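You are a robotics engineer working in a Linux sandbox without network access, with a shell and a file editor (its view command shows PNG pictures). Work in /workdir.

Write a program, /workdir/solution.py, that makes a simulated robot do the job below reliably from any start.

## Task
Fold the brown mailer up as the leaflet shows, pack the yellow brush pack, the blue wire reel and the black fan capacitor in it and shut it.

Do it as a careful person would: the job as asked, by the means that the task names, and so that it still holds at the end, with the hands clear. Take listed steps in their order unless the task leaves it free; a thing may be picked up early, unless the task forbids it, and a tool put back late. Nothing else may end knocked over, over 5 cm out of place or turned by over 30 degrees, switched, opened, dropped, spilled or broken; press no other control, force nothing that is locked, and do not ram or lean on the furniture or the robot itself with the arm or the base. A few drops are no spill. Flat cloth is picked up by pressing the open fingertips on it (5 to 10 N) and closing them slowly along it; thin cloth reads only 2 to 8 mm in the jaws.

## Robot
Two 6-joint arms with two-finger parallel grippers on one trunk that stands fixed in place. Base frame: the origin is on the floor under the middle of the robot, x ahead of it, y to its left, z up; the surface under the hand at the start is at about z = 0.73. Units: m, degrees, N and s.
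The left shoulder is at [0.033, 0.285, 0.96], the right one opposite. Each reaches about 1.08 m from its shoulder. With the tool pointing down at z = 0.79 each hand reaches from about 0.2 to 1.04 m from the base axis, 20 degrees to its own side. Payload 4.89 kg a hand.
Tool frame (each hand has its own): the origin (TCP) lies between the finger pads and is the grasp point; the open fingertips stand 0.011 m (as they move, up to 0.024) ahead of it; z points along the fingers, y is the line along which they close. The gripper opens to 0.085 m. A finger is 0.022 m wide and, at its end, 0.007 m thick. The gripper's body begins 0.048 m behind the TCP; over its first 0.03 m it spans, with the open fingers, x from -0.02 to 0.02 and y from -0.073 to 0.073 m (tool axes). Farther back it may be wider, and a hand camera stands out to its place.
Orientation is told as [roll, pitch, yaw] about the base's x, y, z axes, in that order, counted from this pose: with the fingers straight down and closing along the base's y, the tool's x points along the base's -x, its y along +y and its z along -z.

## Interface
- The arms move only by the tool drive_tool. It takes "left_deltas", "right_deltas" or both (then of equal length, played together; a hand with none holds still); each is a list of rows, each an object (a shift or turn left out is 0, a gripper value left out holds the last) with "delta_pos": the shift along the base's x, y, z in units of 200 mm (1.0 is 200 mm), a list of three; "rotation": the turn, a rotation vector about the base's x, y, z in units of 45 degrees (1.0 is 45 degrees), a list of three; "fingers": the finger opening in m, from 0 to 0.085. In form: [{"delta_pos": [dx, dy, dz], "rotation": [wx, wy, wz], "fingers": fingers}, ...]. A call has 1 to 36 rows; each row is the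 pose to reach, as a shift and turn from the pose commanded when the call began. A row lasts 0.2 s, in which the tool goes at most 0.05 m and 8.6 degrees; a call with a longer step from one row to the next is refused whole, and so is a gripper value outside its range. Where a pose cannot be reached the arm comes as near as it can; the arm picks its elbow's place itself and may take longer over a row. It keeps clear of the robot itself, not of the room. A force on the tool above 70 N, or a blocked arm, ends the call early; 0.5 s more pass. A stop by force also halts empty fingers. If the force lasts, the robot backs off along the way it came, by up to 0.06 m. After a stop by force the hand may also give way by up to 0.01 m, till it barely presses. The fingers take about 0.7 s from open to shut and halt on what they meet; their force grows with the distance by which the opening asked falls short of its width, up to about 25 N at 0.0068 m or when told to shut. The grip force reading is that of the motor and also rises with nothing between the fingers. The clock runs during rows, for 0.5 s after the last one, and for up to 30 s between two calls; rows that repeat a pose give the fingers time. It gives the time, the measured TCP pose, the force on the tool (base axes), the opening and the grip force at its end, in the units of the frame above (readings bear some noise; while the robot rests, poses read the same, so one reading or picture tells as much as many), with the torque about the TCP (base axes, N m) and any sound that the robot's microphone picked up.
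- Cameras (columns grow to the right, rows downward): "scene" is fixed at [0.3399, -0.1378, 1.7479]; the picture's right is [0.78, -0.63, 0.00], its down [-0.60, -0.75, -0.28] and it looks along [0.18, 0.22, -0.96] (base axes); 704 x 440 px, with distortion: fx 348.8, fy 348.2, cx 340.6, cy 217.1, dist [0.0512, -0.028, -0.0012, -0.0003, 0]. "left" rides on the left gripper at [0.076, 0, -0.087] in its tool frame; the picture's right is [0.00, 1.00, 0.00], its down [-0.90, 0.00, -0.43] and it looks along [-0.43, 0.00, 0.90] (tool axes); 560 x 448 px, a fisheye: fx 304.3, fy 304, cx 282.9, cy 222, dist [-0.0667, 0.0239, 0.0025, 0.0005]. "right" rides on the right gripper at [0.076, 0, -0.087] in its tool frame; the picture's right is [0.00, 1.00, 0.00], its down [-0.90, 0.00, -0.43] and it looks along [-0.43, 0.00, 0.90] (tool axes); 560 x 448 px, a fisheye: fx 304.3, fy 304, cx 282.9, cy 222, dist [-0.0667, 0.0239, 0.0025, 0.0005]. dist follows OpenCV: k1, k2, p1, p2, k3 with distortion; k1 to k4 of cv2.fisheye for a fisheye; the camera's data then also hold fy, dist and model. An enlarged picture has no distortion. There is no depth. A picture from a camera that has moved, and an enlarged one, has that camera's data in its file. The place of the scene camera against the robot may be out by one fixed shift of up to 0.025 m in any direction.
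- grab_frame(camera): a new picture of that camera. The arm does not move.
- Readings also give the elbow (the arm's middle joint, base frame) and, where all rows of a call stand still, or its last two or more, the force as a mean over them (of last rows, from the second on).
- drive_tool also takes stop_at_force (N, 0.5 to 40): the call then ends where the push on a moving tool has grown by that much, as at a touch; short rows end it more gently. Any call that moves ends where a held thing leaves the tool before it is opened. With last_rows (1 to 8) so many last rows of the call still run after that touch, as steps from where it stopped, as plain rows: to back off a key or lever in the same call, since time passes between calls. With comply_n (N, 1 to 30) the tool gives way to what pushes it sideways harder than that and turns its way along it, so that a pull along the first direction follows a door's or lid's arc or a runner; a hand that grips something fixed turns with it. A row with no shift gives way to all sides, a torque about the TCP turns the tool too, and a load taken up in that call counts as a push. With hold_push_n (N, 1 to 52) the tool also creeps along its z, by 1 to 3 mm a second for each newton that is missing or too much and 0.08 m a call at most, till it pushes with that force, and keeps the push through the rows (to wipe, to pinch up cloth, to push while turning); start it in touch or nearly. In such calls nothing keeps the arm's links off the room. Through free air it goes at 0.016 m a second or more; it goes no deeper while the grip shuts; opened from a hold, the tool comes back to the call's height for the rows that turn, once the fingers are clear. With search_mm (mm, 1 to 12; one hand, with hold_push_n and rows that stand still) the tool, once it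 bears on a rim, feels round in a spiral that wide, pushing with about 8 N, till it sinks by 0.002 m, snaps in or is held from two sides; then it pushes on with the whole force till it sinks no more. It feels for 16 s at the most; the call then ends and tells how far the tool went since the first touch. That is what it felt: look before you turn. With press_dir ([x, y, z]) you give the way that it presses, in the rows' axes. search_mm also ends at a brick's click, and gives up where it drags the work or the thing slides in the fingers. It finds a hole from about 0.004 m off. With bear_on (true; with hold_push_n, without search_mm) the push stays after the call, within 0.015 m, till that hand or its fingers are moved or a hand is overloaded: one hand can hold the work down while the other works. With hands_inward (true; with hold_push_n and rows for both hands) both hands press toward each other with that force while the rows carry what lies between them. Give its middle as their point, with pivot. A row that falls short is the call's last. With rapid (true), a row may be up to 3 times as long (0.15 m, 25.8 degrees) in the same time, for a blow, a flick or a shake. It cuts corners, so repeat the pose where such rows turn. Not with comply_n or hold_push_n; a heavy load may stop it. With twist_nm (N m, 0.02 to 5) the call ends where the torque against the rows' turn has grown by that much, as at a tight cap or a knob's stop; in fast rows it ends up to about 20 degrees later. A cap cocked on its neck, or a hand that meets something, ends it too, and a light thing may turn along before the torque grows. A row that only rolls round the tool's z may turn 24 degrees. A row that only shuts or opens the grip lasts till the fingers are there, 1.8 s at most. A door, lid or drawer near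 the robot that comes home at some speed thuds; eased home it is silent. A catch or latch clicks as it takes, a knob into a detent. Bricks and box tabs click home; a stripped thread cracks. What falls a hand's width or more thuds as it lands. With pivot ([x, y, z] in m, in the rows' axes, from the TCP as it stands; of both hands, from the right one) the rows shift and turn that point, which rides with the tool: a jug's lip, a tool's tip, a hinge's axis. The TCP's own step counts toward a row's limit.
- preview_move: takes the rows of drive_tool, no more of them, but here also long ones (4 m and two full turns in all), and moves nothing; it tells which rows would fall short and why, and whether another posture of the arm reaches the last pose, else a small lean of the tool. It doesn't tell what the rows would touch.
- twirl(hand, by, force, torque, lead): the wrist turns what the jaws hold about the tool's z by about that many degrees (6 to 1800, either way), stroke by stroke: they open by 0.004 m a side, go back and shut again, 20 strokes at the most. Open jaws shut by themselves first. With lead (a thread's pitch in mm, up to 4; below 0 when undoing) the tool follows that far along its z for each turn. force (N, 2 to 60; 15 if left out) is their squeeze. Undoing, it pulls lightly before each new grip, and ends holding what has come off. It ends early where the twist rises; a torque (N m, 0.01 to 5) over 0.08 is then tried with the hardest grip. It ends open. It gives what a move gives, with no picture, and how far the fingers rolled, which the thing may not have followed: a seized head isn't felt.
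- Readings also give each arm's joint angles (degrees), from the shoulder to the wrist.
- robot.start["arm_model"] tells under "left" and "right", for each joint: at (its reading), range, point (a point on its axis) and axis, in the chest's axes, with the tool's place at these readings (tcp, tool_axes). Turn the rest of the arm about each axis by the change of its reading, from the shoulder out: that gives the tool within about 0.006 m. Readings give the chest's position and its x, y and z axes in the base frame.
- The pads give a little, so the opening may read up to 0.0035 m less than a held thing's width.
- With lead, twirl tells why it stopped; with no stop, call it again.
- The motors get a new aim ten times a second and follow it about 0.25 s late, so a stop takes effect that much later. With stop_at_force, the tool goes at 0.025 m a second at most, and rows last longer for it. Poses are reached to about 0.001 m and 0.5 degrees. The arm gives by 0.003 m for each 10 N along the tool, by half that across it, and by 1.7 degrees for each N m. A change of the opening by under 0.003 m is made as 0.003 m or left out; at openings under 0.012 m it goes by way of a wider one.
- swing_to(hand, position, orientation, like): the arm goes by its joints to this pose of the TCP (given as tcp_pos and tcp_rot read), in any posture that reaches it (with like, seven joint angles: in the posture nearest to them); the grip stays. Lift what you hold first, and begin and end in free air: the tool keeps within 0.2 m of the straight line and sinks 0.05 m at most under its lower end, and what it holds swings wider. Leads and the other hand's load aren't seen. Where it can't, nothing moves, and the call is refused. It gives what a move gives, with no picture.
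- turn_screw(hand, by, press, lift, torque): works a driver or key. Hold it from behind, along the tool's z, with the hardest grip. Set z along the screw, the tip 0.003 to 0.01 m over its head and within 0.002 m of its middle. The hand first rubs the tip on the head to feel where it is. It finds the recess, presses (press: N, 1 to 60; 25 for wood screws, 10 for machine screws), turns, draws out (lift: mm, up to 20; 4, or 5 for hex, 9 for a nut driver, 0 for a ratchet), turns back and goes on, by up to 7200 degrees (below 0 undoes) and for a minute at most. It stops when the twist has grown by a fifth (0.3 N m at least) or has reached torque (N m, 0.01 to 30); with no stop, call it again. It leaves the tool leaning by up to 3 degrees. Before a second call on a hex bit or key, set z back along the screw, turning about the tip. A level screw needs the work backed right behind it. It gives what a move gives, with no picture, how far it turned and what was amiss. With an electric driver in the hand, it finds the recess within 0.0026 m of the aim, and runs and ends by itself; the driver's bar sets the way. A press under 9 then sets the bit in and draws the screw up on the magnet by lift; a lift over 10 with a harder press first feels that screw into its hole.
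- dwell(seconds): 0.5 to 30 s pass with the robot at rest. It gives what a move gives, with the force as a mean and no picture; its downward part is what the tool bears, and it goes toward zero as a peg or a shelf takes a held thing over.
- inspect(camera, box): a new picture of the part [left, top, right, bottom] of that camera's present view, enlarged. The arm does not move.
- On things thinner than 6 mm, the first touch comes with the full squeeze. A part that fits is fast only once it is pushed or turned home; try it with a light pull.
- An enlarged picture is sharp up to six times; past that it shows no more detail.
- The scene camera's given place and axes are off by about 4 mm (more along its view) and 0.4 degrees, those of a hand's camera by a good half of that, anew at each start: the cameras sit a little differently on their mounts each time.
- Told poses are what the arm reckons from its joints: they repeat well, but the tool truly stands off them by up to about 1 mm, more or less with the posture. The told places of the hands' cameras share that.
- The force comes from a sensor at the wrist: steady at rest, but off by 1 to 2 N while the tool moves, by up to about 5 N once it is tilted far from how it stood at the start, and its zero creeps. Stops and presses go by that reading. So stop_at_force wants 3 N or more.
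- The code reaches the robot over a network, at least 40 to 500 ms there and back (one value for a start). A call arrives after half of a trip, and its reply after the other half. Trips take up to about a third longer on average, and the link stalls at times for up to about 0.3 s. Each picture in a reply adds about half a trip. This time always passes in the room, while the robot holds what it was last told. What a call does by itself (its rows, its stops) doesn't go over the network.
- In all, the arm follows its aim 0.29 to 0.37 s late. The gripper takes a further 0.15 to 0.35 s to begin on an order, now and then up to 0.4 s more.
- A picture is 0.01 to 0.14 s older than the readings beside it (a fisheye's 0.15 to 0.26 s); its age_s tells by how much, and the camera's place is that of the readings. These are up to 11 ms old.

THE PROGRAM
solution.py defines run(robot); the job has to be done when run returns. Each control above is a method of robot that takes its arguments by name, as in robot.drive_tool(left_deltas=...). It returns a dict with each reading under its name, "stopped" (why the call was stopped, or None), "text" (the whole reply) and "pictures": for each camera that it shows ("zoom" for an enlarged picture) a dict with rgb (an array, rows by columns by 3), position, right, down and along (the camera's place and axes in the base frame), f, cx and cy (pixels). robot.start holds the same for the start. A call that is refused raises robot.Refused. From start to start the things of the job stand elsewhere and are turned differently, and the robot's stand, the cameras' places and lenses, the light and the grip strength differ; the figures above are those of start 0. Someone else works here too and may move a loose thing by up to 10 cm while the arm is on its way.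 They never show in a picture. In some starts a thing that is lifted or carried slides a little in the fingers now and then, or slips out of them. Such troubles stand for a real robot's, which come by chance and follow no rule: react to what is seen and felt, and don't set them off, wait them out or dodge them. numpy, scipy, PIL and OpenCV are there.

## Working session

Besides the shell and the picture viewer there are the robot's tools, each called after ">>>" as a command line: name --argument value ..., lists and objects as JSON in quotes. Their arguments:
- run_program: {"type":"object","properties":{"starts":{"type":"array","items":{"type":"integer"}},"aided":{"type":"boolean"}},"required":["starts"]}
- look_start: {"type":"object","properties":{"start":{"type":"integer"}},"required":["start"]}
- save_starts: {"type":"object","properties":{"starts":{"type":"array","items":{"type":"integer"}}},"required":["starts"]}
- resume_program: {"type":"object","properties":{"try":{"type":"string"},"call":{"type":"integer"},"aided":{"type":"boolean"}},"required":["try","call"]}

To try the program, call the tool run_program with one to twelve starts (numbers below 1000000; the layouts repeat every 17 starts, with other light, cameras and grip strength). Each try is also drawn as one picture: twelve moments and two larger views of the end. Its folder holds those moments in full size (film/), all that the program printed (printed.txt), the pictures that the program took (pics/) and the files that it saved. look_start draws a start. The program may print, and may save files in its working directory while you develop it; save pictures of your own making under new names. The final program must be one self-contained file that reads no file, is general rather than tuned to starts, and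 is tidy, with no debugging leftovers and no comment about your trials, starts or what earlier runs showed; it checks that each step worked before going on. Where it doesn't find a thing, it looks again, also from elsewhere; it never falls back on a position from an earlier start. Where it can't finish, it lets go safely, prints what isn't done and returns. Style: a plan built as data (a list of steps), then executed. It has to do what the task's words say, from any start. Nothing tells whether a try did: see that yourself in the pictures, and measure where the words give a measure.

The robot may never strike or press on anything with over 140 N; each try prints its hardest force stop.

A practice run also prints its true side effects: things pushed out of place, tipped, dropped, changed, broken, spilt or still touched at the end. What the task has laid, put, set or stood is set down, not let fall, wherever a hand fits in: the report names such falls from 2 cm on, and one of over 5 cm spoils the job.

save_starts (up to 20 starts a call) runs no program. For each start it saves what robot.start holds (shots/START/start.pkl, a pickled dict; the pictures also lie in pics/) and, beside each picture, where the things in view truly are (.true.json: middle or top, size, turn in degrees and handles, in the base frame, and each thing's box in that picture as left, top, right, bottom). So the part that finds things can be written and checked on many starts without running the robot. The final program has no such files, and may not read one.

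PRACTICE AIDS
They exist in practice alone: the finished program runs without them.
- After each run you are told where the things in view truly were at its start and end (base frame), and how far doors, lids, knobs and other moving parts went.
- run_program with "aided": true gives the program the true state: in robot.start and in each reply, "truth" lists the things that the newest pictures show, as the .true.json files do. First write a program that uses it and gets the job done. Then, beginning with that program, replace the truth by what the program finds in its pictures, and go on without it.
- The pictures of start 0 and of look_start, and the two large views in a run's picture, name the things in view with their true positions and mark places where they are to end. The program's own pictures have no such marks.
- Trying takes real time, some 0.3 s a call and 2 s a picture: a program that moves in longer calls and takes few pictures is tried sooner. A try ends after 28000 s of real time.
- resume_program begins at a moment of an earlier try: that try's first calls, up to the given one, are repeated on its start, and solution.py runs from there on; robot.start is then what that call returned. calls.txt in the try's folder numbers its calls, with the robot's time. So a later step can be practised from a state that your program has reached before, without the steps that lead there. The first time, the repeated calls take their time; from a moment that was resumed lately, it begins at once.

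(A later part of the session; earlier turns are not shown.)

>>> run_program --starts '[106,107,108,109]' --aided true

```text
start 106: the program ran to its end; ended at 706 s after 321 calls; force stops 0; side effects: none; picture: runs/035_start106/film.png
truly, at the start (base frame, m): brown mailer middle [0.53, 0.081, 0.731], turned -90.0 degrees; yellow brush pack middle [0.509, -0.268, 0.738], turned -179.0 degrees; brown mailer inside top [0.534, 0.081, 0.733], turned -90.0 degrees; blue wire reel middle [0.604, -0.215, 0.738], turned -136.0 degrees; black fan capacitor middle [0.59, 0.395, 0.738], turned 106.0 degrees; brown mailer left back ear middle [0.628, 0.211, 0.731], turned to 0.0 degrees (shut 90.0, open 0.0); brown mailer left outer wall middle [0.529, 0.221, 0.731], turned to 0.0 degrees (shut 90.0, open 0.0); brown mailer left lid wing middle [0.729, 0.202, 0.731], turned to 0.0 degrees (shut 90.0, open 0.0); brown mailer left wall top middle [0.529, 0.261, 0.731], turned to 0.0 degrees (shut 90.0, open 0.0); brown mailer left inner wall middle [0.529, 0.3, 0.731], turned to 0.0 degrees (shut 90.0, open 0.0); brown mailer back wall middle [0.63, 0.082, 0.731], turned to -0.0 degrees (shut 90.0, open 0.0); brown mailer right inner wall middle [0.531, -0.138, 0.731], turned to 0.0 degrees (shut 90.0, open 0.0); brown mailer right back ear middle [0.63, -0.047, 0.731], turned to 0.0 degrees (shut 90.0, open 0.0); brown mailer lid middle [0.729, 0.082, 0.731], turned to 0.0 degrees (shut 90.0, open 0.0); brown mailer right lid wing middle [0.73, -0.037, 0.731], turned to 0.0 degrees (shut 90.0, open 0.0); brown mailer right wall top middle [0.531, -0.099, 0.731], turned to 0.0 degrees (shut 90.0, open 0.0)
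truly, at the end (base frame, m): brown mailer right wall top middle [0.503, -0.059, 0.804], turned to 94.5 degrees (shut 90.0, open 0.0); brown mailer left wall top middle [0.504, 0.141, 0.804], turned to 91.5 degrees (shut 90.0, open 0.0); brown mailer lid middle [0.504, 0.041, 0.804], turned to 89.7 degrees (shut 90.0, open 0.0); brown mailer right lid wing middle [0.503, -0.049, 0.776], turned to 94.5 degrees (shut 90.0, open 0.0); brown mailer left lid wing middle [0.504, 0.131, 0.776], turned to 93.5 degrees (shut 90.0, open 0.0); brown mailer right outer wall middle [0.503, -0.063, 0.768], turned to 89.7 degrees (shut 90.0, open 0.0); brown mailer right inner wall middle [0.503, -0.055, 0.768], turned to 84.9 degrees (shut 90.0, open 0.0); brown mailer left outer wall middle [0.504, 0.145, 0.768], turned to 89.6 degrees (shut 90.0, open 0.0); brown mailer left inner wall middle [0.504, 0.137, 0.768], turned to 87.9 degrees (shut 90.0, open 0.0); brown mailer tuck flap middle [0.442, 0.041, 0.77], turned to 90.0 degrees (shut 90.0, open 0.0); brown mailer front wall middle [0.439, 0.041, 0.768], turned to 89.3 degrees (shut 90.0, open 0.0); brown mailer back wall middle [0.567, 0.041, 0.768], turned to 91.0 degrees (shut 90.0, open 0.0)
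truly, parts that move: brown mailer left back ear turns from 90 (shut) to 0 (open) degrees: 0 at the start, -3.6 to 151.7 on the way, 89.6 at the end; brown mailer left outer wall turns from 90 (shut) to 0 (open) degrees: 0 at the start, -0.1 to 90.4 on the way, 89.6 at the end; brown mailer left lid wing turns from 90 (shut) to 0 (open) degrees: 0 at the start, -0.8 to 160.3 on the way, 93.5 at the end; brown mailer left wall top turns from 90 (shut) to 0 (open) degrees: 0 at the start, -0.4 to 99.6 on the way, 91.5 at the end; brown mailer left inner wall turns from 90 (shut) to 0 (open) degrees: 0 at the start, 0 to 109.7 on the way, 87.9 at the end; brown mailer back wall turns from 90 (shut) to 0 (open) degrees: -0 at the start, -1 to 91 on the way, 91 at the end; brown mailer right inner wall turns from 90 (shut) to 0 (open) degrees: 0 at the start, 0 to 103.6 on the way, 84.9 at the end; brown mailer right back ear turns from 90 (shut) to 0 (open) degrees: 0 at the start, -1.1 to 152.1 on the way, 89.6 at the end
roll down the left inner wall: the tabs did not click into their slots
Done.

start 107: the program ran to its end; ended at 421 s after 187 calls; force stops 0; side effects: none; picture: runs/035_start107/film.png
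truly, at the start (base frame, m): brown mailer middle [0.611, -0.004, 0.731], turned -76.0 degrees; yellow brush pack middle [0.665, -0.383, 0.738], turned -13.0 degrees; brown mailer inside top [0.615, -0.003, 0.733], turned -76.0 degrees; blue wire reel middle [0.771, -0.325, 0.738], turned 22.0 degrees; black fan capacitor middle [0.721, 0.313, 0.738], turned 35.0 degrees; brown mailer right front ear middle [0.546, -0.153, 0.731], turned to -0.0 degrees (shut 90.0, open 0.0); brown mailer right inner wall middle [0.664, -0.216, 0.731], turned to 0.0 degrees (shut 90.0, open 0.0); brown mailer right wall top middle [0.655, -0.178, 0.731], turned to 0.0 degrees (shut 90.0, open 0.0); brown mailer left wall top middle [0.568, 0.171, 0.731], turned to 0.0 degrees (shut 90.0, open 0.0); brown mailer left back ear middle [0.676, 0.145, 0.731], turned to 0.0 degrees (shut 90.0, open 0.0); brown mailer left inner wall middle [0.558, 0.209, 0.731], turned to 0.0 degrees (shut 90.0, open 0.0); brown mailer left outer wall middle [0.577, 0.132, 0.731], turned to 0.0 degrees (shut 90.0, open 0.0); brown mailer right outer wall middle [0.645, -0.14, 0.731], turned to 0.0 degrees (shut 90.0, open 0.0); brown mailer left lid wing middle [0.776, 0.161, 0.731], turned to 0.0 degrees (shut 90.0, open 0.0); brown mailer left front ear middle [0.484, 0.097, 0.731], turned to -0.0 degrees (shut 90.0, open 0.0); brown mailer front wall middle [0.514, -0.028, 0.731], turned to 0.0 degrees (shut 90.0, open 0.0)
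truly, at the end (base frame, m): brown mailer middle [0.558, -0.04, 0.731], turned -92.0 degrees; yellow brush pack middle [0.665, -0.383, 0.738], turned -13.0 degrees; brown mailer inside top [0.562, -0.04, 0.733], turned -92.0 degrees; blue wire reel middle [0.771, -0.325, 0.738], turned 22.0 degrees; black fan capacitor middle [0.721, 0.313, 0.738], turned 35.0 degrees; brown mailer tuck flap middle [0.664, -0.043, 0.958], turned to 1.1 degrees (shut 90.0, open 0.0); brown mailer right lid wing middle [0.645, -0.162, 0.865], turned to 0.8 degrees (shut 90.0, open 0.0); brown mailer left lid wing middle [0.653, 0.077, 0.865], turned to 0.0 degrees (shut 90.0, open 0.0); brown mailer right inner wall middle [0.554, -0.157, 0.81], turned to 46.0 degrees (shut 90.0, open 0.0); brown mailer lid middle [0.649, -0.043, 0.864], turned to 4.2 degrees (shut 90.0, open 0.0); brown mailer left inner wall middle [0.565, 0.158, 0.798], turned to 1.0 degrees (shut 90.0, open 0.0); brown mailer right wall top middle [0.553, -0.19, 0.79], turned to 57.2 degrees (shut 90.0, open 0.0); brown mailer right front ear middle [0.519, -0.139, 0.767], turned to 89.3 degrees (shut 90.0, open 0.0); brown mailer left wall top middle [0.563, 0.126, 0.775], turned to 0.9 degrees (shut 90.0, open 0.0); brown mailer left front ear middle [0.525, 0.062, 0.767], turned to 89.1 degrees (shut 90.0, open 0.0); brown mailer front wall middle [0.493, -0.038, 0.768], turned to 88.4 degrees (shut 90.0, open 0.0)
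truly, parts that move: brown mailer right front ear turns from 90 (shut) to 0 (open) degrees: -0 at the start, -33.5 to 152.9 on the way, 89.3 at the end; brown mailer right inner wall turns from 90 (shut) to 0 (open) degrees: 0 at the start, 0 to 82.8 on the way, 46 at the end; brown mailer right wall top turns from 90 (shut) to 0 (open) degrees: 0 at the start, 0 to 99.4 on the way, 57.2 at the end; brown mailer left wall top turns from 90 (shut) to 0 (open) degrees: 0 at the start, -0.4 to 8.5 on the way, 0.9 at the end; brown mailer left back ear turns from 90 (shut) to 0 (open) degrees: 0 at the start, -3.6 to 155.1 on the way, 81.1 at the end; brown mailer left inner wall turns from 90 (shut) to 0 (open) degrees: 0 at the start, 0 to 7.1 on the way, 1 at the end; brown mailer left outer wall turns from 90 (shut) to 0 (open) degrees: 0 at the start, -0.1 to 90.3 on the way, 34.4 at the end; brown mailer right outer wall turns from 90 (shut) to 0 (open) degrees: 0 at the start, -0.7 to 90.4 on the way, 84.7 at the end
roll down the right inner wall: the inner wall does not come down
roll down the right inner wall: the right outer wall rests at 51 degrees
roll down the right inner wall: the inner wall does not come down
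roll down the right inner wall: the right outer wall rests at 49 degrees
Not done: roll down the right inner wall; roll down the left inner wall; slide the box back from the table's edge; pack the yellow brush pack; pack the blue wire reel; pack the black fan capacitor; fold the right wing; fold the left wing; fold the tuck; shut the lid

start 108: the program ran to its end; ended at 475 s after 187 calls; force stops 0; side effects: none; picture: runs/035_start108/film.png
truly, at the start (base frame, m): brown mailer middle [0.591, 0.105, 0.731], turned -119.0 degrees; yellow brush pack middle [0.562, -0.237, 0.738], turned 37.0 degrees; brown mailer inside top [0.594, 0.103, 0.733], turned -119.0 degrees; blue wire reel middle [0.723, -0.173, 0.738], turned -67.0 degrees; black fan capacitor middle [0.645, 0.458, 0.738], turned -44.0 degrees; brown mailer right inner wall middle [0.485, -0.087, 0.731], turned to 0.0 degrees (shut 90.0, open 0.0); brown mailer right wall top middle [0.504, -0.053, 0.731], turned to 0.0 degrees (shut 90.0, open 0.0); brown mailer right back ear middle [0.616, -0.056, 0.731], turned to 0.0 degrees (shut 90.0, open 0.0); brown mailer right outer wall middle [0.523, -0.018, 0.731], turned to 0.0 degrees (shut 90.0, open 0.0); brown mailer right lid wing middle [0.709, -0.096, 0.731], turned to 0.0 degrees (shut 90.0, open 0.0); brown mailer left front ear middle [0.566, 0.266, 0.731], turned to -0.0 degrees (shut 90.0, open 0.0); brown mailer left wall top middle [0.677, 0.263, 0.731], turned to 0.0 degrees (shut 90.0, open 0.0); brown mailer left inner wall middle [0.696, 0.297, 0.731], turned to 0.0 degrees (shut 90.0, open 0.0); brown mailer left outer wall middle [0.658, 0.228, 0.731], turned to 0.0 degrees (shut 90.0, open 0.0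); brown mailer right front ear middle [0.442, 0.04, 0.731], turned to -0.0 degrees (shut 90.0, open 0.0); brown mailer back wall middle [0.679, 0.057, 0.731], turned to -0.0 degrees (shut 90.0, open 0.0)
truly, at the end (base frame, m): brown mailer middle [0.529, 0.076, 0.731], turned -92.0 degrees; yellow brush pack middle [0.562, -0.237, 0.738], turned 37.0 degrees; brown mailer inside top [0.533, 0.076, 0.733], turned -92.0 degrees; blue wire reel middle [0.723, -0.173, 0.738], turned -67.0 degrees; black fan capacitor middle [0.645, 0.458, 0.738], turned -44.0 degrees; brown mailer tuck flap middle [0.63, 0.073, 0.959], turned to 1.1 degrees (shut 90.0, open 0.0); brown mailer right lid wing middle [0.613, -0.046, 0.865], turned to 0.6 degrees (shut 90.0, open 0.0); brown mailer left lid wing middle [0.622, 0.192, 0.865], turned to 0.1 degrees (shut 90.0, open 0.0); brown mailer right inner wall middle [0.525, -0.036, 0.805], turned to 57.2 degrees (shut 90.0, open 0.0); brown mailer right wall top middle [0.524, -0.072, 0.792], turned to 55.6 degrees (shut 90.0, open 0.0); brown mailer left inner wall middle [0.536, 0.274, 0.798], turned to 1.1 degrees (shut 90.0, open 0.0); brown mailer lid middle [0.617, 0.073, 0.865], turned to 4.5 degrees (shut 90.0, open 0.0); brown mailer right front ear middle [0.488, -0.023, 0.769], turned to 88.2 degrees (shut 90.0, open 0.0); brown mailer left front ear middle [0.495, 0.177, 0.769], turned to 91.1 degrees (shut 90.0, open 0.0); brown mailer left wall top middle [0.535, 0.242, 0.775], turned to 1.1 degrees (shut 90.0, open 0.0); brown mailer right outer wall middle [0.525, -0.05, 0.76], turned to 51.2 degrees (shut 90.0, open 0.0)
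truly, parts that move: brown mailer right inner wall turns from 90 (shut) to 0 (open) degrees: 0 at the start, 0 to 100.7 on the way, 57.2 at the end; brown mailer right wall top turns from 90 (shut) to 0 (open) degrees: 0 at the start, 0 to 98.9 on the way, 55.6 at the end; brown mailer right back ear turns from 90 (shut) to 0 (open) degrees: 0 at the start, -1.1 to 154.5 on the way, 88.2 at the end; brown mailer right outer wall turns from 90 (shut) to 0 (open) degrees: 0 at the start, -0.6 to 90.4 on the way, 51.2 at the end; brown mailer right lid wing turns from 90 (shut) to 0 (open) degrees: 0 at the start, 0 to 0.8 on the way, 0.6 at the end; brown mailer left front ear turns from 90 (shut) to 0 (open) degrees: -0 at the start, -19.3 to 155.5 on the way, 91.1 at the end; brown mailer left wall top turns from 90 (shut) to 0 (open) degrees: 0 at the start, -0.3 to 8.5 on the way, 1.1 at the end; brown mailer left inner wall turns from 90 (shut) to 0 (open) degrees: 0 at the start, 0 to 7.1 on the way, 1.1 at the end
roll down the right inner wall: the inner wall does not come down
roll down the right inner wall: the right outer wall rests at 50 degrees
roll down the right inner wall: the inner wall does not come down
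roll down the right inner wall: the right outer wall rests at 50 degrees
Not done: roll down the right inner wall; roll down the left inner wall; slide the box back from the table's edge; pack the yellow brush pack; pack the blue wire reel; pack the black fan capacitor; fold the right wing; fold the left wing; fold the tuck; shut the lid

start 109: the program ran to its end; ended at 398 s after 178 calls; force stops 0; side effects: none; picture: runs/035_start109/film.png
truly, at the start (base frame, m): brown mailer middle [0.696, -0.085, 0.731], turned -98.0 degrees; yellow brush pack middle [0.592, -0.429, 0.738], turned 155.0 degrees; brown mailer inside top [0.7, -0.086, 0.733], turned -98.0 degrees; blue wire reel middle [0.739, -0.438, 0.738], turned 167.0 degrees; black fan capacitor middle [0.641, 0.248, 0.738], turned -19.0 degrees; brown mailer left front ear middle [0.615, 0.056, 0.731], turned to -0.0 degrees (shut 90.0, open 0.0); brown mailer left outer wall middle [0.715, 0.054, 0.731], turned to 0.0 degrees (shut 90.0, open 0.0); brown mailer left wall top middle [0.721, 0.093, 0.731], turned to 0.0 degrees (shut 90.0, open 0.0); brown mailer left inner wall middle [0.726, 0.132, 0.731], turned to 0.0 degrees (shut 90.0, open 0.0); brown mailer front wall middle [0.597, -0.071, 0.731], turned to 0.0 degrees (shut 90.0, open 0.0); brown mailer left back ear middle [0.812, 0.029, 0.731], turned to 0.0 degrees (shut 90.0, open 0.0); brown mailer back wall middle [0.796, -0.099, 0.731], turned to -0.0 degrees (shut 90.0, open 0.0); brown mailer right inner wall middle [0.666, -0.302, 0.731], turned to 0.0 degrees (shut 90.0, open 0.0); brown mailer right front ear middle [0.58, -0.199, 0.731], turned to -0.0 degrees (shut 90.0, open 0.0); brown mailer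 left lid wing middle [0.91, 0.006, 0.731], turned to 0.0 degrees (shut 90.0, open 0.0); brown mailer right wall top middle [0.672, -0.263, 0.731], turned to 0.0 degrees (shut 90.0, open 0.0)
truly, at the end (base frame, m): brown mailer middle [0.529, -0.002, 0.731], turned -91.0 degrees; yellow brush pack middle [0.592, -0.429, 0.738], turned 155.0 degrees; brown mailer inside top [0.533, -0.002, 0.733], turned -91.0 degrees; blue wire reel middle [0.739, -0.438, 0.738], turned 167.0 degrees; black fan capacitor middle [0.641, 0.248, 0.738], turned -19.0 degrees; brown mailer tuck flap middle [0.631, -0.004, 0.959], turned to 1.2 degrees (shut 90.0, open 0.0); brown mailer right lid wing middle [0.616, -0.123, 0.865], turned to 0.3 degrees (shut 90.0, open 0.0); brown mailer left lid wing middle [0.62, 0.116, 0.865], turned to 0.0 degrees (shut 90.0, open 0.0); brown mailer right inner wall middle [0.527, -0.114, 0.805], turned to 57.1 degrees (shut 90.0, open 0.0); brown mailer right wall top middle [0.526, -0.15, 0.792], turned to 55.7 degrees (shut 90.0, open 0.0); brown mailer left inner wall middle [0.532, 0.198, 0.795], turned to 1.2 degrees (shut 90.0, open 0.0); brown mailer lid middle [0.618, -0.003, 0.864], turned to 4.8 degrees (shut 90.0, open 0.0); brown mailer right front ear middle [0.489, -0.102, 0.769], turned to 88.1 degrees (shut 90.0, open 0.0); brown mailer left front ear middle [0.492, 0.098, 0.769], turned to 90.4 degrees (shut 90.0, open 0.0); brown mailer left wall top middle [0.531, 0.166, 0.773], turned to 1.1 degrees (shut 90.0, open 0.0); brown mailer right outer wall middle [0.526, -0.128, 0.76], turned to 51.2 degrees (shut 90.0, open 0.0)
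truly, parts that move: brown mailer left front ear turns from 90 (shut) to 0 (open) degrees: -0 at the start, -19.9 to 154 on the way, 90.4 at the end; brown mailer left outer wall turns from 90 (shut) to 0 (open) degrees: 0 at the start, -0.1 to 90.3 on the way, 34.5 at the end; brown mailer left wall top turns from 90 (shut) to 0 (open) degrees: 0 at the start, -0.4 to 7.4 on the way, 1.1 at the end; brown mailer left inner wall turns from 90 (shut) to 0 (open) degrees: 0 at the start, 0 to 6.3 on the way, 1.2 at the end; brown mailer front wall turns from 90 (shut) to 0 (open) degrees: 0 at the start, -4.8 to 143.7 on the way, 85.8 at the end; brown mailer left back ear turns from 90 (shut) to 0 (open) degrees: 0 at the start, -3.9 to 154.2 on the way, 80.3 at the end; brown mailer back wall turns from 90 (shut) to 0 (open) degrees: -0 at the start, -1 to 85.6 on the way, 85.3 at the end; brown mailer right inner wall turns from 90 (shut) to 0 (open) degrees: 0 at the start, 0 to 100.1 on the way, 57.1 at the end
roll down the right inner wall: the inner wall does not come down
roll down the right inner wall: the right outer wall rests at 49 degrees
roll down the right inner wall: the inner wall does not come down
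roll down the right inner wall: the right outer wall rests at 49 degrees
Not done: roll down the right inner wall; roll down the left inner wall; slide the box back from the table's edge; pack the yellow brush pack; pack the blue wire reel; pack the black fan capacitor; fold the right wing; fold the left wing; fold the tuck; shut the lid
```

```bash
cd /workdir; for s in 107 108 109; do echo == $s; grep -v "taken" runs/035_start$s/log.txt | grep -A3 "front wall over" | cut -c1-150;  grep -v "taken" runs/035_start$s/log.txt | grep -A8 "back wall held" | head -9 | cut -c1-150; done; echo == 106; grep -v "taken" runs/035_start106/log.txt | sed -n '/front wall over/,$p' | cut -c1-180
```

```text
== 107
176 #91 front wall over: F=145 B=76 lfe=-20 rfe=-20 | 574 2 -88 L[1 0 26] R[1 -12 15] 
186 #92 held: F=148 lfe=-34 rfe=-34 | 574 2 -88 L[0 0 26] R[1 -7 10] 
196 #97 RAISE THE FRONT WALL: F=88 lfe=-16 rfe=-16 | 573 2 -88 L[2 -1 -2] 
      ~ 0.86 0 lfe+16.1 rfe+16.1
357 #158 back wall held 24 1.4: B=86 lbe=93 | 575 2 -88 L[0 -3 10] 
363 #159 pushed: rt=71 ri=11 | 574 3 -88 L[1 -3 10] R[3 1 4] 
365 #160 rolled: rt=99 ri=14 | 574 3 -88 L[1 -3 10] R[1 1 4] 
369 #162 rolled: rbe=90 ri=48 | 574 3 -88 L[3 -6 12] R[-2 3 2] 
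    ! stopped in row 7 (right hand): the held thing left the tool
373 #164 astride tip[97.9  1.7 22.3] w25.6: lbe=85 rt=94 ri=69 | 576 -3 -88 L[3 -4 11] R[-6 2 7] 
roll down the right inner wall: the inner wall does not come down
373 #164 TROUBLE:  | 576 -3 -88 L[3 -4 11] R[-6 2 7] 
382 #170 ROLL DOWN THE RIGHT INNER WALL: rt=58 ri=36 | 575 -2 -88 L[2 0 -2] 
== 108
184 #83 front wall over: F=142 B=77 lfe=-13 rfe=-13 | 530 82 -91 L[-1 1 30] R[0 -6 10] 
195 #84 held: F=144 lfe=-19 rfe=-19 | 530 82 -91 L[0 2 30] R[0 -4 8] 
205 #89 RAISE THE FRONT WALL: F=85 lfe=-8 rfe=-8 | 528 82 -91  
      ~ 0.78 5 lfe+3.6 lw-4.1
396 #158 back wall held 23 0.7: B=85 | 529 83 -90 L[-1 -2 13] 
403 #159 pushed: lbe=92 rt=69 ri=11 | 528 84 -90 L[0 -2 13] R[3 1 0] 
406 #160 rolled: rt=98 ri=14 | 528 84 -91 L[0 -3 13] 
410 #162 rolled: ri=47 | 529 84 -91 L[1 -5 14] R[-2 -1 3] 
    ! stopped in row 7 (right hand): the held thing left the tool
414 #164 astride tip[98.   0.6 22.1] w24.0: lbe=84 rt=90 ri=75 | 529 79 -91 L[1 -3 13] R[-4 1 10] 
roll down the right inner wall: the inner wall does not come down
414 #164 TROUBLE:  | 529 79 -91 L[1 -3 13] R[-4 1 10] 
426 #170 ROLL DOWN THE RIGHT INNER WALL: lid=4 rfe=88 ro=51 rt=58 ri=44 | 529 80 -91  
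== 109
150 #82 front wall over: F=142 B=76 lfe=-13 rfe=-13 | 532 6 -90 L[1 2 32] R[1 -7 9] 
160 #83 held: F=144 lfe=-20 rfe=-20 | 532 6 -90 L[1 2 31] R[1 -4 7] 
169 #88 RAISE THE FRONT WALL: F=85 lfe=-8 rfe=-8 | 529 6 -90  
      ~ 0.75 5 lfe+4.0 lw-4.0 rfe+8.0
330 #149 back wall held 24 1.5: B=86 | 528 6 -90 L[-2 -3 12] 
336 #150 pushed: rt=69 ri=11 | 528 6 -91 L[-1 -3 11] R[3 1 1] 
339 #151 rolled: rt=99 ri=14 | 528 6 -91 L[-1 -3 11] R[2 0 3] 
343 #153 rolled: ri=48 | 528 6 -91 L[0 -3 11] R[-1 0 3] 
    ! stopped in row 7 (right hand): the held thing left the tool
347 #155 astride tip[98.   1.4 22.4] w24.0: lbe=84 rt=90 ri=76 | 529 1 -90 L[0 -3 10] R[-5 3 8] 
roll down the right inner wall: the inner wall does not come down
347 #155 TROUBLE:  | 529 1 -90 L[0 -3 10] R[-5 3 8] 
356 #161 ROLL DOWN THE RIGHT INNER WALL: rfe=88 ro=51 rt=58 ri=40 | 529 2 -91  
== 106
127 #70 front wall over: F=144 B=76 lfe=-19 rfe=-19 | 426 46 -90 L[1 2 30] R[2 -11 13] 
138 #71 held: F=147 lfe=-28 rfe=-28 | 426 46 -90 L[0 2 30] R[0 -6 10] 
146 #76 RAISE THE FRONT WALL: F=87 lfe=-13 rfe=-13 | 425 46 -90  
      ~ 0.85 1 rw-4.9
159 #81 back ear over: F=83 B=74 rbe=152 | 425 46 -90 L[1 0 28] 
175 #84 front ear over: rfe=157 rbe=89 | 425 46 -90 L[1 0 28] 
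188 #89 TURN IN THE RIGHT EARS: rfe=92 | 425 46 -90  
      ~ 0.80 0 rw-4.9
201 #94 back ear over: lbe=152 | 425 46 -90 R[0 -1 27] 
217 #97 front ear over: F=85 lfe=157 lbe=89 | 425 46 -90 R[0 -1 27] 
228 #102 TURN IN THE LEFT EARS: lfe=92 | 425 46 -90  
      ~ 0.81 0 x-1.5 rfe+3.7 rw-4.8
236 #105 tilted tip[ 39.8 -42.6  80.9] w2.7: F=91 B=69 | 428 46 -89  
244 #109 outer wall up: lbe=91 lo=90 lt=8 li=7 | 425 45 -90 R[1 1 10] 
252 #114 RAISE THE LEFT OUTER WALL: F=88 lo=41 lt=1 li=1 | 424 45 -90  
      ~ 0.84 0 rfe+4.2 rbe+3.6 rw-4.8
259 #117 tilted tip[-39.7 -42.9  81.5] w2.7: F=90 B=66 lbe=89 | 428 45 -90  
274 #127 outer wall up: rbe=91 ro=90 rt=8 ri=7 | 424 46 -89 L[-1 1 12] 
283 #132 RAISE THE RIGHT OUTER WALL: F=88 rt=1 ri=1 | 424 45 -89  
      ~ 0.85 0 x-2.3 rw-4.8
296 #140 back wall held 25 1.2: B=87 | 424 45 -89 L[-2 -2 12] 
302 #141 pushed: rt=69 ri=12 | 423 46 -90 L[-1 -2 11] R[0 1 3] 
304 #142 rolled: rt=100 ri=14 | 423 46 -90 L[0 -2 11] R[-1 1 4] 
308 #144 rolled: rfe=90 ri=47 | 423 46 -90 L[1 -2 14] R[-2 1 4] 
    ! stopped in row 7 (right hand): the held thing left the tool
312 #146 astride tip[101.1   1.2  22.4] w14.8: lbe=83 lo=37 rt=71 ri=104 | 424 42 -90 L[0 -2 13] R[2 1 12] 
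320 #151 palm 12 tip[100.5   0.3   9.3] w12.2: lbe=85 lo=35 rt=89 ri=90 | 425 44 -90 L[1 -3 12] R[5 -1 25] 
    ! heard: click, click / stopped in row 3 (right hand): the held thing left the tool
331 #157 seated tip[97.2 -9.4 75.4] w0.0: B=89 rt=94 ri=86 | 425 44 -90 R[1 -4 27] 
335 #161 ROLL DOWN THE RIGHT INNER WALL:  | 425 44 -90  
      ~ 0.83 1 x-1.6 rfe+8.6
351 #166 pushed: lbe=90 lo=90 lt=70 li=11 | 425 44 -90 L[-2 0 2] R[1 -3 19] 
353 #167 rolled: lt=100 li=15 | 425 44 -90 L[-2 0 2] R[1 -3 19] 
357 #169 rolled: lfe=90 lt=98 li=48 | 425 43 -90 R[2 -3 19] 
    ! stopped in row 7 (left hand): the held thing left the tool
362 #171 astride tip[-101.6   -0.2   18.8] w12.9: lt=70 li=107 | 425 46 -90 L[-5 0 5] R[-3 0 18] 
366 #175 palm 12 tip[-101.1    0.    11.4] w13.7:  | 425 45 -90 L[-4 -3 17] R[-3 0 18] 
369 #178 palm 24 tip[-101.1   -0.    10.9] w13.7:  | 425 45 -90 L[-6 -1 29] R[-3 0 17] 
372 #180 palm 34 tip[-102.2   -0.    10.8] w11.0: li=109 | 425 45 -90 L[-8 -2 41] R[-2 1 18] 
374 #182 palm 48 tip[-102.1   -0.1   10.4] w11.0:  | 425 45 -90 L[-10 -1 57] R[-2 0 19] 
381 #187 ROLL DOWN THE LEFT INNER WALL: lid=4 | 424 44 -90  
      ~ 0.77 5 x-1.7 lid+4.4 rfe+7.9
roll down the left inner wall: the tabs did not click into their slots
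381 #187 TROUBLE:  | 424 44 -90  
400 #192 pushed:  | 424 44 -90 R[0 -3 19] 
402 #193 rolled:  | 424 44 -90 R[-1 -2 19] 
404 #194 rolled:  | 424 44 -90 R[-1 -2 19] 
409 #196 astride tip[-99.7   0.2  19.4] w14.4: li=104 | 424 45 -90 L[-1 1 3] R[0 -2 19] 
412 #199 palm 12 tip[-99.8  -0.   11.5] w14.1: li=106 | 424 45 -90 L[-1 0 14] R[-1 -2 19] 
414 #201 palm 24 tip[-99.8   0.1  11.2] w13.7:  | 424 45 -90 L[-2 -1 25] R[-1 -1 19] 
418 #204 palm 34 tip[-101.3   -0.2   10.2] w10.6: li=110 | 425 45 -90 L[-7 0 40] R[0 -1 19] 
422 #207 palm 48 tip[-101.9    0.     8.2] w9.5: lt=91 li=89 | 425 44 -90 L[-10 -4 46] R[-1 -1 18] 
    ! heard: click, click
432 #213 seated tip[-97.5  -9.1  75.1] w0.0: F=90 lt=94 li=86 | 424 44 -90 L[0 -6 27] 
436 #217 ROLL DOWN THE LEFT INNER WALL:  | 424 44 -90  
      ~ 0.80 1 x-1.5 lfe+4.4 rfe+6.5
449 #224 SLIDE THE BOX BACK FROM THE TABLE'S EDGE: lt=92 | 502 43 -90  
      ~ 0.80 0 lid+4.0 lfe+4.2 rfe+6.6
      ~yellow err [-3.6  7.2] -2 0.53@505,-261
      ~yellow err [-1.9  1.8] 0 0.82@507,-266
      ~yellow err [1.9 0.2] -1 0.81@511,-268
      ~yellow err [-2.2  1.1] -1 0.81@507,-267
470 #233 gripped tip[308.6   4.4   4.5] w39.9:  | 502 43 -90 R[-1 -1 4] 
482 #236 set down 2.0 tip[-26.3   9.3   7.5] w39.9:  | 503 43 -90 R[-3 0 4] 
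    ! stopped in row 10 (right hand): the force on the tool changed by as much as was asked
493 #241 PACK THE YELLOW BRUSH PACK:  | 503 43 -90  pack [-58.   5.  12.] 181 t0; reel [258. 101.   9.] -46 t0; capacitor [-352.   87.    9.] 196 t0
      ~ 0.77 5 x-2.0 y-1.4 lid+3.6 lfe+5.8 rfe+7.1
      ~yellow err [ 4.4 -5.6] 0 0.79@512,95 0.56@507,101
      ~blue err [-3.5  2.8] 0 0.71@601,-212 0.88@601,-212
      ~blue err [0.9 3. ] 0 0.91@605,-212
508 #246 gripped tip[254.5 103.3   4.6] w50.5:  | 503 43 -90  
517 #249 set down 2.3 tip[ 27.1 -15.7   7.5] w50.5:  | 503 43 -90 R[1 0 6] 
    ! stopped in row 10 (right hand): the force on the tool changed by as much as was asked
529 #254 PACK THE BLUE WIRE REEL:  | 503 43 -90  pack [-58.   5.  12.] 181 t0; reel [ 55. -21.  12.] -46 t0; capacitor [-352.   87.    9.] 196 t0
      ~ 0.74 5 x-2.0 lid+3.9 lfe+6.4 li-3.9 rfe+4.4
      ~blue err [-1.3 -0.3] 0 0.87@481,-12 0.55@481,-10
      ~black err [-1.8 -5.7] 6 0.63@588,389
      ~black err [1.9 1.1] -0 0.91@592,396
544 #259 gripped tip[-353.1   92.9    4.7] w38.0:  | 503 43 -90  
554 #262 set down 2.2 tip[ 3.2 22.   7.7] w38.0:  | 503 43 -90 L[0 0 5] 
    ! stopped in row 10 (left hand): the force on the tool changed by as much as was asked
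562 #267 PACK THE BLACK FAN CAPACITOR:  | 503 43 -90  pack [-58.   5.  12.] 181 t0; reel [ 55. -21.  12.] -46 t0; capacitor [ 4. 17. 12.] 180 t0
      ~ 0.76 5 lfe+7.0 rfe+5.1
      ~black err [2.8 2.6] 0 0.73@523,40 0.76@523,42
583 #274 wing over: lid=1 rw=162 | 503 43 -90 L[0 -1 34] 
596 #280 FOLD THE RIGHT WING: lid=3 rw=95 | 503 43 -90  
      ~ 0.77 5 lfe+8.3 rfe+5.1 rw+3.9
616 #286 wing over: lid=1 lw=160 | 503 43 -90 R[-1 0 32] 
629 #292 FOLD THE LEFT WING: lid=4 lw=94 | 503 42 -90  
      ~ 0.78 5 lfe+7.9 lw+6.7 rfe+3.6 rw+5.0
652 #300 tuck over: B=86 lid=-5 tuck=90 | 504 42 -90 L[-1 0 5] R[-2 1 32] 
660 #305 FOLD THE TUCK: lid=-1 tuck=45 | 503 41 -90  
      ~ 0.75 5 tuck+8.1 lfe+5.7 rfe+5.5 rw+5.1
684 #313 entered: lid=64 tuck=109 | 504 41 -90 L[1 -2 4] R[-2 2 32] 
689 #315 down: lid=89 tuck=90 | 503 41 -90 L[0 0 2] R[-1 1 32] 
706 #321 SHUT THE LID: li=88 | 503 41 -90  pack [-58.   6.  12.] 181 t0; reel [ 54. -20.  12.] -47 t0; capacitor [ 4. 18. 12.] 180 t0
      ~ 0.85 0 y-1.4 lid+8.0 lfe+5.7 rfe+5.5 rw+5.1
Done.
```

```bash
cd /workdir && cat mk.sh && wc -l src/* && cat src/a_motion.py
```

```text
#!/bin/bash
# ./mk.sh true|dev|final [extra files]
cd /workdir; m=$1; shift
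case $m in
 true) cat src/a_motion.py src/b_model.py src/dev_true.py src/c_job.py src/d_plan.py src/dev.py "$@" > solution.py;;
 dev) cat src/a_motion.py src/b_model.py src/b_sight.py src/c_job.py src/d_plan.py src/dev.py "$@" > solution.py;;
 final) cat src/a_motion.py src/b_model.py src/b_sight.py src/c_job.py src/d_plan.py | grep -v '^\s*log(' > solution.py;;
esac
python3 -m py_compile solution.py
  246 src/a_motion.py
  125 src/b_model.py
  349 src/b_sight.py
  532 src/c_job.py
   71 src/d_plan.py
   84 src/dev.py
   22 src/dev_true.py
 1429 total
import itertools
import re
from collections import namedtuple

import cv2
import numpy as np
from scipy.spatial.transform import Rotation

# Lengths are in mm and angles in degrees, except in what is sent to or read from the robot.
# Mailer frame: origin on the table under the middle of the base panel, u to the right along the
# long side, v toward the lid, z up.

LEFT, RIGHT = -1, 1
HAND = {LEFT: 'left', RIGHT: 'right'}
FACING = -90.0              # the yaw of the mailer's frame when its front wall faces the robot
LOST = 'held thing left'
UP = np.array([0.0, 0.0, 1.0])


class Trouble(Exception):
    """A step did not come out as it should."""


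def sin(a):
    return np.sin(np.radians(a))


def cos(a):
    return np.cos(np.radians(a))


def vec(*x):
    return np.array(x, float)


def unit(x):
    return np.asarray(x, float) / np.linalg.norm(x)


def turn(rotation_vector):
    return Rotation.from_rotvec(np.radians(rotation_vector)).as_matrix()


def turn_between(a, b):
    return np.degrees(Rotation.from_matrix(b @ a.T).as_rotvec())


def nearest_turn(yaw):
    """The same yaw, within half a turn of that of a mailer which faces the robot."""
    return (yaw - FACING + 180) % 360 - 180 + FACING


def ramp(x, xs, ys):
    return float(np.interp(x, xs, ys))


def span(a, b, step):
    """From a to b, both included, in even steps no longer than step."""
    return np.linspace(a, b, int(np.ceil(abs(b - a) / step)) + 1)


# ---------------------------------------------------------------------------------------------
# Tool poses and arm motion
# ---------------------------------------------------------------------------------------------

Pose = namedtuple('Pose', 'p R w')          # TCP, tool axes as columns, finger opening
TOOL_DOWN_BASE = np.diag([-1.0, 1.0, -1.0])
TOOL_DOWN = turn([0, 0, 90]) @ TOOL_DOWN_BASE
PAD_HALF_WIDTH, PAD_THICKNESS = 11.0, 6.0


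def tip_ahead(opening):
    """How far the fingertips stand ahead of the TCP."""
    return np.sqrt(57.0 ** 2 - (opening / 2 - 5.15) ** 2) - 32.0


def tool(at, yaw=0.0, lean=(0.0, 0.0), w=0.0, part=(0.0, 0.0, 0.0)):
    """The pose that puts a part of the fingers (tool axes, from between their tips) at a point.

    At yaw 0 the fingers close along u and the camera is on the front side; lean tilts the
    hand's body toward u and v."""
    R = turn([-lean[1], lean[0], 0]) @ turn([0, 0, yaw]) @ TOOL_DOWN
    return Pose(np.asarray(at, float) - R @ (np.asarray(part, float) + tip_ahead(w) * UP), R, w)


def touching(at, out, yaw, lean):
    """Shut fingers whose tip just touches, at a point, a face with the outward normal given."""
    facing = np.clip(5 * tool(at, yaw, lean).R.T @ out, -1, 1)
    return tool(at, yaw, lean, 0, -facing * vec(PAD_HALF_WIDTH, PAD_THICKNESS, 0))


def one_finger(at, lean, w=85.0):
    """An open hand that leans toward u, with the inner face of its lower fingertip at a point."""
    return tool(at, 0, (lean, 0), w, (0, -w / 2, 0))


def fingertips(pose):
    return pose.p + tip_ahead(pose.w) * pose.R[:, 2]


def shifted(pose, by):
    return pose._replace(p=pose.p + np.asarray(by, float))


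def mirrored(pose, side):
    """A pose written for the right of the mailer, as it is on the given side."""
    if side == RIGHT:
        return pose
    flip = np.diag([-1.0, 1.0, 1.0])
    return Pose(flip @ pose.p, flip @ pose.R @ np.diag([1.0, -1.0, 1.0]), pose.w)


class Frame:
    """A level frame on the table."""

    def __init__(self, x, y, z, yaw):
        self.origin, self.yaw, self.R = vec(x, y, z), yaw, turn([0, 0, yaw])

    def to_base(self, points):
        return np.asarray(points, float) @ self.R.T + self.origin

    def from_base(self, points):
        return (np.asarray(points, float) - self.origin) @ self.R

    def place(self, pose):
        return Pose(self.to_base(pose.p), self.R @ pose.R, pose.w)

    def moved(self, dx=0.0, dy=0.0, dz=0.0, turned=0.0):
        return Frame(*(self.origin + vec(dx, dy, dz)), self.yaw + turned)


class Arms:
    """Drives both hands through poses given in the base frame."""

    def __init__(self, robot):
        self.robot, self.reply = robot, robot.start
        self.aim = {side: self.pose(side) for side in HAND}
        self.heard, self.carrying = '', False

    def reading(self, side, name):
        return np.asarray(self.reply[f'{HAND[side]}_{name}'], float)

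    def opening(self, side):
        return 1000 * float(self.reading(side, 'gripper_width'))

    def pose(self, side):
        R = Rotation.from_euler('xyz', self.reading(side, 'tcp_rot'), degrees=True).as_matrix()
        opening = float(np.clip(self.opening(side), 0, 85))
        return Pose(1000 * self.reading(side, 'tcp_pos'), R @ TOOL_DOWN_BASE, opening)

    def force(self, side):
        return self.reading(side, 'contact_force')

    def _rows(self, start, poses, step, swing):
        rows = []
        for goal in poses:
            rotation = turn_between(start.R, goal.R)
            n = max(1, int(np.ceil(max(np.linalg.norm(goal.p - start.p) / step,
                                       np.linalg.norm(rotation) / swing) - 1e-6)))
            rows += [Pose(start.p + (goal.p - start.p) * k / n, turn(rotation * k / n) @ start.R,
                          start.w + (goal.w - start.w) * k / n) for k in range(1, n + 1)]
            start = goal
        return rows

    def move(self, paths, step=45.0, swing=8.4, **options):
        """Plays {side: [pose, ...]}, at most step mm and swing degrees a row.

        Gives why the robot stopped or fell short, or None."""
        rows = {side: self._rows(self.aim[side], poses, step, swing) for side, poses in paths.items()}
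        count = max(map(len, rows.values()))
        rows = {side: (r + r[-1:] * count)[:count] for side, r in rows.items()}
        for first in range(0, count, 36):
            batch = {side: r[first:first + 36] for side, r in rows.items()}
            deltas = {f'{HAND[side]}_deltas': [
                {'delta_pos': ((pose.p - self.aim[side].p) / 200).tolist(),
                 'rotation': (turn_between(self.aim[side].R, pose.R) / 45).tolist(),
                 'fingers': float(np.clip(pose.w, 0, 85)) / 1000} for pose in poses]
                for side, poses in batch.items()}
            self.reply = self.robot.drive_tool(**deltas, **options)
            text, stopped = self.reply['text'], self.reply['stopped']
            self.heard += text
            short = [side for side in batch if f'{HAND[side]} hand out of reach' in text]
            self.aim.update({side: poses[-1] for side, poses in batch.items()})
            meant = dict(self.aim)
            for side in HAND if stopped else short:
                self.aim[side] = self.pose(side)._replace(w=meant[side].w)
            if stopped and LOST in stopped and not self.carrying:
                done = first + int(re.search(r'row (\d+)', stopped).group(1))
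                rest = {side: rows[side][min(done, count - 1):] if side in rows else [meant[side]] for side in HAND}
                return self.move(rest, step, swing, **options)
            if stopped:
                return stopped
            if any(np.linalg.norm(self.aim[side].p - meant[side].p) > 10 for side in short):
                return 'the pose is out of reach'
        return None

    def play(self, paths, **options):
        stopped = self.move(paths, **options)
        if stopped:
            raise Trouble(f'a move did not reach its end ({stopped})')

    def grip(self, side, opening):
        """Sets the fingers; gives the opening that they came to."""
        self.move({side: [self.aim[side]._replace(w=opening)] * 2})
        return self.opening(side)

    def wait(self, seconds):
        self.reply = self.robot.dwell(seconds=seconds)
        self.heard += self.reply['text']

    def press(self, side, force, gap, rest=None, stiffness=3.2):
        """Closes a gap below the fingers and leans on what is there; gives how far the aim sank."""
        rest = self.force(side) if rest is None else rest
        sunk, limit = 0.0, gap + force / stiffness + 8
        for attempt in range(9):
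            felt = (self.force(side) - rest)[2]
            if abs(felt - force) < max(1.2, 0.12 * force) or (felt < force and sunk >= limit):
                break
            advance = (force - felt) / stiffness + (gap if attempt == 0 else 1.0 if felt < 0.5 else 0.0)
            advance = min(advance, limit - sunk)
            self.play({side: [shifted(self.aim[side], -advance * UP)] * 2}, step=8)
            sunk += advance
        if (self.force(side) - rest)[2] < force / 2:
            raise Trouble(f'the {HAND[side]} hand found nothing to press on')
        return sunk

    def bear_down(self, side, force, gap):
        """Presses down, and eases off any sideways push that comes with it."""
        rest = self.force(side)
        self.press(side, force, gap)
        for _ in range(3):
            sideways = (self.force(side) - rest) * vec(1, 1, 0)
            if np.linalg.norm(sideways) < 1.5:
                break
            self.play({side: [shifted(self.aim[side], sideways / 3.5)] * 2})

    def lower(self, side, depth, force=6.0):
        """Sinks slowly till the hand bears on something; gives the depth that was left."""
        rest, goal = self.force(side), shifted(self.aim[side], -depth * UP)
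        for _ in range(4):
            stopped = self.move({side: [goal]}, step=3, stop_at_force=force)
            if stopped and LOST in stopped:
                raise Trouble('the thing slipped out of the fingers')
            if not stopped or (self.force(side) - rest)[2] > force / 3:
                break
        return self.pose(side).p[2] - goal.p[2]
```

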